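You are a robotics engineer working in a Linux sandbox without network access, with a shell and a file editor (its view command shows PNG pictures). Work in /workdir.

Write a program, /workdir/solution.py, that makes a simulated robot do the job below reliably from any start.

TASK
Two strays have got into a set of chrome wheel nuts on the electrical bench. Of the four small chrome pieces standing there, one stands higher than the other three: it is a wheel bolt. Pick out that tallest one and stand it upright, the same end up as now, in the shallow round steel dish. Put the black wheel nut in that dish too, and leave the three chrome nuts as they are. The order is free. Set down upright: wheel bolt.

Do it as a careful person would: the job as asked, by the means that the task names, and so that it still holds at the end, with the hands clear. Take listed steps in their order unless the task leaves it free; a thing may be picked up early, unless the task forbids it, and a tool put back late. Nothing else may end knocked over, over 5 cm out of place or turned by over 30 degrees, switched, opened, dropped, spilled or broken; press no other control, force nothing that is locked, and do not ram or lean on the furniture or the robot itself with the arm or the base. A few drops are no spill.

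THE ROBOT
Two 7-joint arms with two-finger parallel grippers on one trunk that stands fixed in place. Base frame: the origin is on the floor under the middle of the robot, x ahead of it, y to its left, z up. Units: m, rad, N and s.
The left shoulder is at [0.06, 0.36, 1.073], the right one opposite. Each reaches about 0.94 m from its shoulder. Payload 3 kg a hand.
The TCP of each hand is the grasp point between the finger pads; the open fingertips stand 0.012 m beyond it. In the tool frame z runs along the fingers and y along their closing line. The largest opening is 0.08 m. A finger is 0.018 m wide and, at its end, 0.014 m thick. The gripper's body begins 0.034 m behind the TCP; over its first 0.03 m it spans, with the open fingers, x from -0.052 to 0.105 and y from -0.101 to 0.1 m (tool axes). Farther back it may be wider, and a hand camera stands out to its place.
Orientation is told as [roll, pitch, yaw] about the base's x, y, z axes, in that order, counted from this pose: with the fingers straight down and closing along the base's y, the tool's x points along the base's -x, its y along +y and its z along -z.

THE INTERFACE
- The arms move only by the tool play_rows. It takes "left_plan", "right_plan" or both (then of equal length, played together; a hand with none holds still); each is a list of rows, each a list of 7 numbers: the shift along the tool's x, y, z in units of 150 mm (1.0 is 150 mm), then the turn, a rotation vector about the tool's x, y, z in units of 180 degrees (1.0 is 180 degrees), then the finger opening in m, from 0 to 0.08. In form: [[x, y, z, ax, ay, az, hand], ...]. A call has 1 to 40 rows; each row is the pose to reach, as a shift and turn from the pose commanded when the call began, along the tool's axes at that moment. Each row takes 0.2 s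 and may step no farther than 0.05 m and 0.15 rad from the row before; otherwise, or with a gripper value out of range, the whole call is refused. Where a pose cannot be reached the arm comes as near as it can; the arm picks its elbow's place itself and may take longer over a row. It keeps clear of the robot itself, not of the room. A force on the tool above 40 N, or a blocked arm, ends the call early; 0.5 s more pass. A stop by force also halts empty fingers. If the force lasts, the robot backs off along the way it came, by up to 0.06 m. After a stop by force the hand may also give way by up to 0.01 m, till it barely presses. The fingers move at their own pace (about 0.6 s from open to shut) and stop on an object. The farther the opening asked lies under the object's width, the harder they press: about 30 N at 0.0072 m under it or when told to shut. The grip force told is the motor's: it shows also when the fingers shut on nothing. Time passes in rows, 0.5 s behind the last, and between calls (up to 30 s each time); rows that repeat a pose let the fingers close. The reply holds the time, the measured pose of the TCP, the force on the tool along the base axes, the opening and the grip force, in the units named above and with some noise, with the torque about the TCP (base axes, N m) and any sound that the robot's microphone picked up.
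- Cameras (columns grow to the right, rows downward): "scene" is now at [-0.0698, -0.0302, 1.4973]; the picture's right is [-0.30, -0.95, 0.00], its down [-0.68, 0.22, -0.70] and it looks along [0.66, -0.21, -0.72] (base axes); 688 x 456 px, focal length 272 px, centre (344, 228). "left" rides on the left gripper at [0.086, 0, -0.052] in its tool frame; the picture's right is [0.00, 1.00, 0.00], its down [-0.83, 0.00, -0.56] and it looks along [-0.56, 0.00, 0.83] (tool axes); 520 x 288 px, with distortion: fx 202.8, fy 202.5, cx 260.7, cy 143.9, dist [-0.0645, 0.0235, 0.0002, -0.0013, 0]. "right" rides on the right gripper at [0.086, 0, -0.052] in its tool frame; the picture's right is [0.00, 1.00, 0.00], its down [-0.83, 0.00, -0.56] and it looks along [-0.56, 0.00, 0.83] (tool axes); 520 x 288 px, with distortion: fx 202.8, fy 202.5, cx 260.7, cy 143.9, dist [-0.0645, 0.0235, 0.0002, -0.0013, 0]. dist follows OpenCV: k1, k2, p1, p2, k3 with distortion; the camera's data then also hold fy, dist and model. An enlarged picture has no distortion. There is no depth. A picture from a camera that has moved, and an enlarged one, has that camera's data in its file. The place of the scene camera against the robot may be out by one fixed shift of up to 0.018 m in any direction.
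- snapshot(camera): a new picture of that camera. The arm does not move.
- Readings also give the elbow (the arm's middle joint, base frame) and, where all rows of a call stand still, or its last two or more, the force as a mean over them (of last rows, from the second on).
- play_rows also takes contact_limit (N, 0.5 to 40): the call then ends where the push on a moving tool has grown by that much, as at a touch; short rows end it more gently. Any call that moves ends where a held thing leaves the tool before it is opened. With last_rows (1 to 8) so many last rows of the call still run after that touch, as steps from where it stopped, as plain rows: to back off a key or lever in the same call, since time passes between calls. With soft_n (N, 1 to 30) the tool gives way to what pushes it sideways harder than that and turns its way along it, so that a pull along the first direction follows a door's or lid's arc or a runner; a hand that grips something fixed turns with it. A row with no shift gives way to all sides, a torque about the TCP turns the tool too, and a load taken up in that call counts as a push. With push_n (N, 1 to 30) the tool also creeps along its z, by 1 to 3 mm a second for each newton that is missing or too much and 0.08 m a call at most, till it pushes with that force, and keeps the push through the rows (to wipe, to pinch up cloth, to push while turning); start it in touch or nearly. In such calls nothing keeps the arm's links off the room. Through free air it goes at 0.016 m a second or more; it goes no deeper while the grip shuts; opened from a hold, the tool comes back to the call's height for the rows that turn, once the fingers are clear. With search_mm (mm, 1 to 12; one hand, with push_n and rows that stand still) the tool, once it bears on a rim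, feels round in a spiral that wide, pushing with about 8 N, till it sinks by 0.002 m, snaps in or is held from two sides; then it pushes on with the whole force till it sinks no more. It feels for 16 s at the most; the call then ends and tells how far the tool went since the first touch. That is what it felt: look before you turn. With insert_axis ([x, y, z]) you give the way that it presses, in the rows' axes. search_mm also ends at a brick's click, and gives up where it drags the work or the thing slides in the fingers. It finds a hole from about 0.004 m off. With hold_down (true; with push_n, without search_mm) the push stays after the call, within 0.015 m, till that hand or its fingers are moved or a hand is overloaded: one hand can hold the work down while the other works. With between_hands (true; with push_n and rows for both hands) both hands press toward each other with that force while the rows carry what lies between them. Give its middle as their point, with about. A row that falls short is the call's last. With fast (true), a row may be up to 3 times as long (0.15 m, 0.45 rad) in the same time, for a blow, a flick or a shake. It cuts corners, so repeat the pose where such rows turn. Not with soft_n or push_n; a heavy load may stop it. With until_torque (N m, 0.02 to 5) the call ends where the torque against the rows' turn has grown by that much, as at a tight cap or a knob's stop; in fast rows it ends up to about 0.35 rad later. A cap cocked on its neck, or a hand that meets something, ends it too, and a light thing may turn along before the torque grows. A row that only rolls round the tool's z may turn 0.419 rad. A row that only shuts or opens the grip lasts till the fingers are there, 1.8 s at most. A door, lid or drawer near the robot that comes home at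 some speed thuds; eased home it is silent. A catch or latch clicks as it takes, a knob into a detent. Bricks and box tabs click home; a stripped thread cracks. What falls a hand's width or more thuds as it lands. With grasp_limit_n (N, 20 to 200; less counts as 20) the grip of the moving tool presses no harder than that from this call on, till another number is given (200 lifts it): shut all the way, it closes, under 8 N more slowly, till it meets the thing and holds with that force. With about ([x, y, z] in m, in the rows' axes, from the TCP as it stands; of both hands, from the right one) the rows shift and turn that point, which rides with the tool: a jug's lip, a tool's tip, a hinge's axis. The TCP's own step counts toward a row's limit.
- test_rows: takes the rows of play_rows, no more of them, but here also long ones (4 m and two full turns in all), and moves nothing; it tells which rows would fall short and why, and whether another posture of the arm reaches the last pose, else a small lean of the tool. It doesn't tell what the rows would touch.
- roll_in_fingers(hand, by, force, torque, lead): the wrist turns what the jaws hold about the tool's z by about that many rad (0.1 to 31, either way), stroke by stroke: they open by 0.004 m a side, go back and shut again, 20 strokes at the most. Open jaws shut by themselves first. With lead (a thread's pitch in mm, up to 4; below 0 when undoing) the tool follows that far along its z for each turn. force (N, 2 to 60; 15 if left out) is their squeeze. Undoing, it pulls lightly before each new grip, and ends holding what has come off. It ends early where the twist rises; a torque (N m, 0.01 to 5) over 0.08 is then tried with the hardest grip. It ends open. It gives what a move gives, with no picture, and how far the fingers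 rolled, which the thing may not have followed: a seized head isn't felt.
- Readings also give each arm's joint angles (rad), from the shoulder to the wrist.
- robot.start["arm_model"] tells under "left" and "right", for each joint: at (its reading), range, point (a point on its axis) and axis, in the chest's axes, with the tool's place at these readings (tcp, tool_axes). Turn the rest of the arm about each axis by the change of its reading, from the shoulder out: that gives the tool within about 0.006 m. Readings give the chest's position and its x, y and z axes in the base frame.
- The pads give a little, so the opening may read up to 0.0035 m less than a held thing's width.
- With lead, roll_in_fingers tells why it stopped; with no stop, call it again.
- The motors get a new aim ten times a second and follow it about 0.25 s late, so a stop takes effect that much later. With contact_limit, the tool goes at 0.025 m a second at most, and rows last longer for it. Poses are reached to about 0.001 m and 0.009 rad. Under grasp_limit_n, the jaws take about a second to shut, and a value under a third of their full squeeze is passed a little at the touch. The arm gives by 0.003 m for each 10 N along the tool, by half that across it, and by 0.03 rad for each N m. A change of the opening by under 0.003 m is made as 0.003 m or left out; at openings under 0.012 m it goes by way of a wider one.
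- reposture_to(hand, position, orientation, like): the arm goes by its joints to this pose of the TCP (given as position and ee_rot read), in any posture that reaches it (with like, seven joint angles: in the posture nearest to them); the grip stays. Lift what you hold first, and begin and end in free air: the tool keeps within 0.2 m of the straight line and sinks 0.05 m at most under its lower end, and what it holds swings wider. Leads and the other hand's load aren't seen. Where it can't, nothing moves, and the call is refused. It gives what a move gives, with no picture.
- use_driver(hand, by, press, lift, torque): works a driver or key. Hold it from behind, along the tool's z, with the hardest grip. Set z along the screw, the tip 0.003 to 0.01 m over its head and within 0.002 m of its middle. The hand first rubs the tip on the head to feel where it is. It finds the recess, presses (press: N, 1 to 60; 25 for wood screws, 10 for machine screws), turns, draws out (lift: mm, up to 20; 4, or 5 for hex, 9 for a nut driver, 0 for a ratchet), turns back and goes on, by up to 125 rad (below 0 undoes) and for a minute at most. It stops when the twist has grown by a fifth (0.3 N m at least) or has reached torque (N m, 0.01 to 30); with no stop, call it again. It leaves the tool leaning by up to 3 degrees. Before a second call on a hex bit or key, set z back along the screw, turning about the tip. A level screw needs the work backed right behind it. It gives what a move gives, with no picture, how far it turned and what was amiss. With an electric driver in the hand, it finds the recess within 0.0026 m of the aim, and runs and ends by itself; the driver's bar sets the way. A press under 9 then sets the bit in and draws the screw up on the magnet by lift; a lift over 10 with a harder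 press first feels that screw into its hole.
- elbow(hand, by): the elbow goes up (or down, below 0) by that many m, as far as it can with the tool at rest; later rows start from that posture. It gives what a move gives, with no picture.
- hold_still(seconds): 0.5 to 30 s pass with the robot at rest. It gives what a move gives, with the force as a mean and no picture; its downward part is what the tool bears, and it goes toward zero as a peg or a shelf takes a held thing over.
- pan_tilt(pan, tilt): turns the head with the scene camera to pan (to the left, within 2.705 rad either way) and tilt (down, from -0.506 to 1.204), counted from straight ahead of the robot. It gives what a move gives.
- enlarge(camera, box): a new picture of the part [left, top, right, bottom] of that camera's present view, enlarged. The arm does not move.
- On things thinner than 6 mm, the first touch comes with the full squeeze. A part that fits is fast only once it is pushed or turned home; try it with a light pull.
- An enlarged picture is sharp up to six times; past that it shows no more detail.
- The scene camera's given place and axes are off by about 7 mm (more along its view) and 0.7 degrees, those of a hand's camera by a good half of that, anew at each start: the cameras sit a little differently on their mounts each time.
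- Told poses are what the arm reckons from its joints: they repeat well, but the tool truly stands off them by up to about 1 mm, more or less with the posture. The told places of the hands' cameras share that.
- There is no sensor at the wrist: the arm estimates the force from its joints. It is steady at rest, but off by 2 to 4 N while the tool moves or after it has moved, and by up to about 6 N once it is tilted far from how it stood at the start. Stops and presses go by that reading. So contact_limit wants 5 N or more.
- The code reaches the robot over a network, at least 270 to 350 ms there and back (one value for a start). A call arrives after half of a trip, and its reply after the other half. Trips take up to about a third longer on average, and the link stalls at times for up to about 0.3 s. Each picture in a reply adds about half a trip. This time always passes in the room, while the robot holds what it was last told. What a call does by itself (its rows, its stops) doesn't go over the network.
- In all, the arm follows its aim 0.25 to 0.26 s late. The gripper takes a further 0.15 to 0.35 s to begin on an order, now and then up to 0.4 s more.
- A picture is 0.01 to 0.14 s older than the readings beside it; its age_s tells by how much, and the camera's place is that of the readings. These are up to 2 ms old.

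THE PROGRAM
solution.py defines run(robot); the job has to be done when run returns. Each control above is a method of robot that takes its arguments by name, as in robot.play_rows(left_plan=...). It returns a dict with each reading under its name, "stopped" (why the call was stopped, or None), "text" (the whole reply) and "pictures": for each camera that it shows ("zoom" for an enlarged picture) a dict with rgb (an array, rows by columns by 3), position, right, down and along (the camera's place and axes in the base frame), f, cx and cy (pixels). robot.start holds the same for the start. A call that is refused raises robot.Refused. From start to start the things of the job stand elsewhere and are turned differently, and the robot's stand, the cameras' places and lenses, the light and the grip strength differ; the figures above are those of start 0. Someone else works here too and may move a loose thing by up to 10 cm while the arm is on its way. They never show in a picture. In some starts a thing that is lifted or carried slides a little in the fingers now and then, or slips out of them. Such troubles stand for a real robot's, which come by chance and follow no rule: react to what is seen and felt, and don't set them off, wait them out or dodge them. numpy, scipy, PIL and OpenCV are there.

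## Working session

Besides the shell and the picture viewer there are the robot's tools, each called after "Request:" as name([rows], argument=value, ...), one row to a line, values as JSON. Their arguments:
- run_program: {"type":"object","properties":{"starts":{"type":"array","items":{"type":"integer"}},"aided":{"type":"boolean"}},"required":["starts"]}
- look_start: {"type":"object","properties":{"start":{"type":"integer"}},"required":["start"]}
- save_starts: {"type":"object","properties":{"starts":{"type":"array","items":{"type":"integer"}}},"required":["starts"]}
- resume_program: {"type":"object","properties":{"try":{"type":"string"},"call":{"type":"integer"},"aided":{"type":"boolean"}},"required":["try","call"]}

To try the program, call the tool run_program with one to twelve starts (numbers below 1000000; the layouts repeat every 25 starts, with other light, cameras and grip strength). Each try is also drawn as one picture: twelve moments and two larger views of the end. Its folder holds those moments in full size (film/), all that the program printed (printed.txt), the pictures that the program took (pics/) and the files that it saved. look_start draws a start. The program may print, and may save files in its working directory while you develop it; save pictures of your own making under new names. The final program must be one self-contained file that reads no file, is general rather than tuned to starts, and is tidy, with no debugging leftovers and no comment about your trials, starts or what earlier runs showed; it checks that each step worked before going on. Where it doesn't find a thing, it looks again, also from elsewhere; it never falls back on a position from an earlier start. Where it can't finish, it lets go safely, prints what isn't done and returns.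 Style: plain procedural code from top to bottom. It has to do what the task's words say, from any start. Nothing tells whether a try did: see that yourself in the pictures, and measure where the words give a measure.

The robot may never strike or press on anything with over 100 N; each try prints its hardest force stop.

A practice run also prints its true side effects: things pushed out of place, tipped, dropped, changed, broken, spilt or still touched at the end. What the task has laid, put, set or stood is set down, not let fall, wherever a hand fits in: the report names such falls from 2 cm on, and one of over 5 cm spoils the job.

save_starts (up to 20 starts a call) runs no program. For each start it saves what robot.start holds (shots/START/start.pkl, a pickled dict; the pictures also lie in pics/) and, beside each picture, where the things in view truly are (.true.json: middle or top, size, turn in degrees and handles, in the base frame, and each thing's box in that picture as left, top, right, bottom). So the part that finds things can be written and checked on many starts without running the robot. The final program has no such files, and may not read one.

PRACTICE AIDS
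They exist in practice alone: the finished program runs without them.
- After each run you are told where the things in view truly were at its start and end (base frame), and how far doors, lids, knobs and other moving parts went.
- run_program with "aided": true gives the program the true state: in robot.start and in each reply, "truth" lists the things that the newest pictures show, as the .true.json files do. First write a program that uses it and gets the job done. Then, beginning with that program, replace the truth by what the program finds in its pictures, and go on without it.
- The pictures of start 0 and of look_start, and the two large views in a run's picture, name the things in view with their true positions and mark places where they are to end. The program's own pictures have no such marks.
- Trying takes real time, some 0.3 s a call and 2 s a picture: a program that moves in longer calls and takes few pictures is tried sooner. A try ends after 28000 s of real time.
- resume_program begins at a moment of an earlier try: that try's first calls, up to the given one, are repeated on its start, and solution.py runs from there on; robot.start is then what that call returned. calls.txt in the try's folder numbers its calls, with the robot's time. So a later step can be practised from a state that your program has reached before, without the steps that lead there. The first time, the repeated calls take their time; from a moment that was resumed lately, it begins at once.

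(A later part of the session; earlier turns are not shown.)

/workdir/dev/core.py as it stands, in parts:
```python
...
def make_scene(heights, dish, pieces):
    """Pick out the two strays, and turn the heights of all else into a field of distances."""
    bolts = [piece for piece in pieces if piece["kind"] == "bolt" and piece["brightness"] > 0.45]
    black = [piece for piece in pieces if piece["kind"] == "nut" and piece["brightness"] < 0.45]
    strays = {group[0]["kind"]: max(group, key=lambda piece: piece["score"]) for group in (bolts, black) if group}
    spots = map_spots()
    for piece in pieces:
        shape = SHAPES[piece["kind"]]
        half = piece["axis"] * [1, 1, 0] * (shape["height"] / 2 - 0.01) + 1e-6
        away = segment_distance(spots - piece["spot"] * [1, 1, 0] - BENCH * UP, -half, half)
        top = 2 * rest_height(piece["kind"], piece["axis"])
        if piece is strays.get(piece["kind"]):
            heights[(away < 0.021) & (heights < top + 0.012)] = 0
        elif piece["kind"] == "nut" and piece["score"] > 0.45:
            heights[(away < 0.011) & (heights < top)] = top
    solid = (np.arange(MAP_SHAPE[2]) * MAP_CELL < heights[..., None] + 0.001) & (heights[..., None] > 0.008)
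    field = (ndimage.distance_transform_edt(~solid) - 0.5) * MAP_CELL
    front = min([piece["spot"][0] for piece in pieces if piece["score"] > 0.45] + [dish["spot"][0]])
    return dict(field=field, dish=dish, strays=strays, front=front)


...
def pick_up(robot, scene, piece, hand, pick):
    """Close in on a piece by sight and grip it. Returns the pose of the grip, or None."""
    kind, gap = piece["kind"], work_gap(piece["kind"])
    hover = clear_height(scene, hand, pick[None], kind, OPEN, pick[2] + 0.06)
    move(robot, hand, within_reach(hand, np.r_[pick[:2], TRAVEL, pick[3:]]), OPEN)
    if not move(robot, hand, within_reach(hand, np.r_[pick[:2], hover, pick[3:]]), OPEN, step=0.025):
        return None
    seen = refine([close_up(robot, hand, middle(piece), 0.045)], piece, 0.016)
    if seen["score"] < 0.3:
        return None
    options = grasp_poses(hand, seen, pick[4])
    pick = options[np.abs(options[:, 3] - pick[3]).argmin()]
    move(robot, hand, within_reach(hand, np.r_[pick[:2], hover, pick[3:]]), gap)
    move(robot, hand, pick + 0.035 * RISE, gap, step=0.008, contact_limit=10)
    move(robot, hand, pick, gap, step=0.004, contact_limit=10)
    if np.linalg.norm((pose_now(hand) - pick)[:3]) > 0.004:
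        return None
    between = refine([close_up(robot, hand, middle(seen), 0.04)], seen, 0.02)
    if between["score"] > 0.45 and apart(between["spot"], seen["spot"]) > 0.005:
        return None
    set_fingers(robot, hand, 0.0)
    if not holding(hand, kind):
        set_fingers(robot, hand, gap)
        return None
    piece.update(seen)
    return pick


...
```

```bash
    kind, hand, place = piece["kind"], plan["hand"], plan["place"].copy()
    pick = pick_up(robot, scene, piece, hand, plan["pick"])
    if pick is None:
        return False
    hold = hold_of(piece, pick)
    fine = carry(robot, scene, hand, kind, hold, place)
    if fine and plan["aim"] == "dish":
        dish = refine([close_up(robot, hand, middle(scene["dish"]), 0.1)], scene["dish"], 0.02)
        fine = dish["score"] > 0.3
        if fine:
            place[:3] += dish["spot"] - scene["dish"]["spot"]
            move(robot, hand, np.r_[place[:2], pose_now(hand)[2], place[3:]], 0.0)
    fine = fine and lower(robot, hand, kind, place, 0.0 if plan["drop"] else 0.004)
    if not fine and holding(hand, kind):
        carry(robot, scene, hand, kind, hold, pick)
        lower(robot, hand, kind, pick, 0.004)
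    let_go(robot, hand, kind)
    return fine


def in_dish(scene, kind):
    piece = scene["strays"].get(kind)
    return (piece is not None and apart(piece["spot"], scene["dish"]["spot"]) < 0.045
            and (kind == "nut" or standing(piece["axis"])))


def run(robot):
    readings.update(robot.start)
    for hand in SIDE:
        position, axes = measured(hand)
        camera = as_view(robot.start["pictures"][hand])
        cameras[hand] = dict(camera, eye=(camera["eye"] - position) @ axes, axes=camera["axes"] @ axes,
                             shift=np.zeros(3), calibrated=False)
    for hand in SIDE:
        park(robot, hand)

    scene, set_down, undone = None, set(), ["nut", "bolt"]
    for attempt in range(14):
        scene = scene or survey(robot, attempt)
        if scene is None:
            continue
        undone = [kind for kind in ("nut", "bolt") if not (kind in set_down and in_dish(scene, kind))]
        if not undone:
            break
        plan = None
        for piece in [scene["strays"][kind] for kind in undone if kind in scene["strays"]]:
            plan = choose_plan(robot, scene, piece)
            if plan:
                break
            if in_dish(scene, piece["kind"]):
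                set_down.add(piece["kind"])
        if plan is None:
            scene = None
            continue
        kind, hand = piece["kind"], plan["hand"]
        set_down.discard(kind)
        if transfer(robot, scene, piece, plan) and plan["aim"] == "dish":
            set_down.add(kind)
            scene["dish"], contents = inspect_dish(robot, hand, scene["dish"])
            scene["strays"].update({piece["kind"]: piece for piece in reversed(contents)})
            if not set_down <= {piece["kind"] for piece in contents}:
                scene = None
        else:
            scene = None
        park(robot, hand)

    for kind in undone:
        print(f"Not done: the {SHAPES[kind]['name']} is not in the dish as asked.")
E
cat > dev/wrap.py <<'E'


# ================= practice wrapper =================
import pickle as _pk, time as _tm, traceback as _tb
_LOG = open('log.txt', 'w'); _V = []; _T = {}; _E = []
_OPT = globals().get('_OPT', {})
def _log(*a): print(f"{readings.get('clock',0):6.1f}", *a, file=_LOG, flush=True)
def _f(t): return None if t is None else f"{t['kind']}@{np.round(t['spot'],4).tolist()} ax{np.round(t['axis'],2).tolist()} s{t['score']:.2f} b{t.get('brightness',-1):.2f}"
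class _Proxy:
    def __init__(s, r): s.r = r; s.start = r.start; s.Refused = r.Refused
    def __getattr__(s, n):
        def call(**k):
            z = getattr(s.r, n)(**k)
            if z.get('stopped'): _log('   STOP', z['stopped'][:90])
            if n == 'test_rows' and 'short' in z['text']: _log('   TEST', z['text'][:200])
            if n == 'enlarge':
                h = k['camera']; _V.append(dict(tag=_T.get('tag'), hand=h, cam={a: b for a, b in z['pictures']['zoom'].items() if a != 'rgb'}, rgb=z['pictures']['zoom']['rgb'], pose=measured(h), gap=readings[h + '_finger_gap'], truth=z.get('truth'), shift=cameras[h]['shift'], box=k['box']))
                for t in z.get('truth') or []:
                    if t['name'] in ('wheel bolt', 'black wheel nut', 'top dish'):
                        new = (t.get('centre', t.get('top')), t.get('tilt'))
                        if _T.get(t['name']) != new: _log('   truth', len(_V) - 1, t['name'], new)
                        _T[t['name']] = new
            return z
        return call
def _watch(name, show):
    fn = globals()[name]
    def w(*a, **k):
        old = _T.get('tag'); t = _tm.process_time()
        if name in ('survey', 'inspect_dish', 'pick_up', 'transfer', 'calibrate'): _T['tag'] = name
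        r = fn(*a, **k); _T['tag'] = old
        m = show(r, *a, **k)
        if m: _log(name, m, f"[{_tm.process_time()-t:.1f}s v{len(_V)-1}]")
        return r
    globals()[name] = w
def _scene(r, *a):
    if r is None: return 'NONE'
    _E.append(dict(r, field=r['field'].astype('f2')))
    return f"dish {_f(r['dish'])} front {r['front']:.3f} | " + ' | '.join(_f(t) for t in r['strays'].values())
_watch('survey', _scene)
_watch('calibrate', lambda r, rb, h: f"{h} {np.round(cameras[h]['shift']*1000,1)} {cameras[h]['calibrated']}")
_watch('find_pieces', lambda r, v, s, *a: f"{len(s)} seeds\n" + '\n'.join('            ' + _f(t) for t in r[:9]))
_watch('inspect_dish', lambda r, *a: _f(r[0]) + ' :: ' + ' | '.join(_f(t) for t in r[1]))
_watch('refine', lambda r, v, t, s: _f(r) + f" moved {1000*apart(r['spot'],t['spot']):.1f}" if len(v) == 1 else None)
def _plan(r, rb, sc, p):
    if r is None: return 'NONE ' + _f(p)
    k = p['kind']; c = [clearance(sc, r['hand'], q[None], k, work_gap(k))[0] * 1000 for q in (r['pick'], r['place'])]
    return f"{k} {r['aim']} {r['hand']} cost {r['cost']:.2f} drop {r['drop']} pick {np.round(r['pick'],3).tolist()} place {np.round(r['place'],3).tolist()} room {c[0]:.1f} {c[1]:.1f}"
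_watch('choose_plan', _plan)
_watch('route', lambda r, *a: str(np.round(r, 3)[:, :3].tolist()))
_watch('move', lambda r, rb, h, g, gap, **k: None if r else f"FAIL {h} miss {np.round(pose_now(h)-g,4).tolist()} gap {readings[h+'_finger_gap']} F {readings[h+'_wrist_force']} {k}")
_watch('set_fingers', lambda r, rb, h, g: f"{g:.3f} -> {r}")
_watch('pick_up', lambda r, *a: 'ok' if r is not None else 'NONE')
_watch('lower', lambda r, rb, h, k, p, past: f"{r} dz {1000*(pose_now(h)[2]-p[2]):.1f} F {readings[h+'_wrist_force']}")
_watch('transfer', lambda r, *a: str(r))
_run = run
def run(robot):
    try:
        _run(_Proxy(robot))
    except Exception:
        _log(_tb.format_exc()); print('EXCEPTION', _tb.format_exc()[-400:])
    finally:
        _log('END'); _pk.dump(_V, open('views.pkl', 'wb')); _pk.dump(_E, open('scenes.pkl', 'wb'))
E
sed -i 's/readings\[hand + "_finger_gap"\].clip(0, OPEN)/float(np.clip(readings[hand + "_finger_gap"], 0, OPEN))/' dev/core.py
cat > /tmp/t1.py <<'E'
import sys,time,pickle,glob; sys.path.insert(0,'dev')
import numpy as np, core as C
from scipy.spatial.transform import Rotation as Rot
class Fake:
    def enlarge(s,**k): return {'pictures':{'zoom':dict(s.d['cam'],rgb=s.d['rgb'])}}
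def setpose(d):
    h=d['hand']; p,R=d['pose']
    C.readings.update({h+'_position':p,h+'_ee_rot':Rot.from_matrix(R@C.FINGERS_DOWN).as_euler('xyz'),h+'_finger_gap':d['gap']})
    f=Fake(); f.d=d; return f
def load(run):
    V=pickle.load(open(run+'/views.pkl','rb'))
    for h in C.SIDE:
        C.cameras[h]=dict(shift=np.zeros(3),calibrated=False)
        d=[d for d in V if d['hand']==h][0]; C.calibrate(setpose(d),h)
    for d in V:
        if 'dist' not in d['cam'] and d['tag']!='end': d['view']=C.picture(setpose(d),d['hand'],[0,0,1,1])
    return V
def tr(d,name): return [t for t in d['truth'] if t['name']==name]
if __name__=='__main__':
  for run in sorted(glob.glob('runs/006*')):
    V=load(run); out=[]
    for d in V:
        if d['tag'] in('hoverz','atz'):
            for name,kind in (('wheel bolt','bolt'),('black wheel nut','nut')):
                for t in tr(d,name):
                    P=np.array(t['centre'])
                    if C.apart(P,d['pose'][0])<0.004 and t['tilt']<3:
                        s=np.r_[P[:2],.86]; r=C.refine([d['view']],dict(kind=kind,spot=s+[.005,-.004,0],axis=C.UP),0.016)
                        o=C.refine([d['view']],dict(kind='nut' if kind=='bolt' else 'bolt',spot=s,axis=C.UP),0.016)
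                        out.append(f"{d['tag'][0]}{kind[0]} {r['score']:.2f}/{o['score']:.2f} {1000*C.apart(r['spot'],s):.1f}mm b{C.brightness([d['view']],r):.2f}")
    print(run[5:],' | '.join(out))
E
python3 /tmp/t1.py
```

```text
006_start0 hn 0.83/0.45 1.4mm b0.15 | an 0.97/0.49 1.4mm b0.27 | hb 1.00/0.63 0.8mm b0.55 | ab 0.88/0.59 1.3mm b0.90
006_start1 hn 1.08/0.37 1.1mm b0.15 | hb 0.90/0.62 1.1mm b0.54 | ab 0.84/0.44 1.1mm b0.76
006_start10 hn 0.99/0.43 0.3mm b0.16 | an 0.95/0.39 0.7mm b0.24 | hb 1.00/0.69 0.7mm b0.52 | ab 0.90/0.43 0.4mm b0.60
006_start11 hn 0.97/0.49 0.4mm b0.16 | an 0.89/0.47 0.7mm b0.20 | hb 0.93/0.60 0.4mm b0.59 | ab 0.89/0.42 0.4mm b0.67
006_start3 hn 0.97/0.54 0.7mm b0.18 | an 1.00/0.49 0.7mm b0.20 | hb 0.96/0.50 0.7mm b0.69 | ab 0.80/0.48 0.7mm b0.98
006_start5 hn 1.08/0.33 0.7mm b0.15 | an 0.93/0.45 0.8mm b0.21 | hb 0.95/0.39 0.4mm b0.62 | ab 0.81/0.42 0.9mm b0.86
006_start6 hn 0.99/0.50 1.1mm b0.15 | an 0.99/0.58 0.5mm b0.18 | hb 0.89/0.62 0.9mm b0.62 | ab 0.78/0.46 0.7mm b0.87
006_start7 hn 1.03/0.33 0.3mm b0.16 | an 1.01/0.45 0.7mm b0.26 | hb 1.03/0.65 1.3mm b0.51 | ab 0.97/0.42 1.3mm b0.55
006_start8 hn 1.06/0.46 1.3mm b0.17 | an 1.10/0.40 2.1mm b0.20 | hb 0.93/0.43 0.7mm b0.66 | ab 0.77/0.39 0.4mm b0.87
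006_start9 hn 1.03/0.37 0.4mm b0.16 | an 1.04/0.45 0.7mm b0.18 | hb 0.89/0.64 1.1mm b0.59 | ab 0.88/0.38 0.9mm b0.79
```

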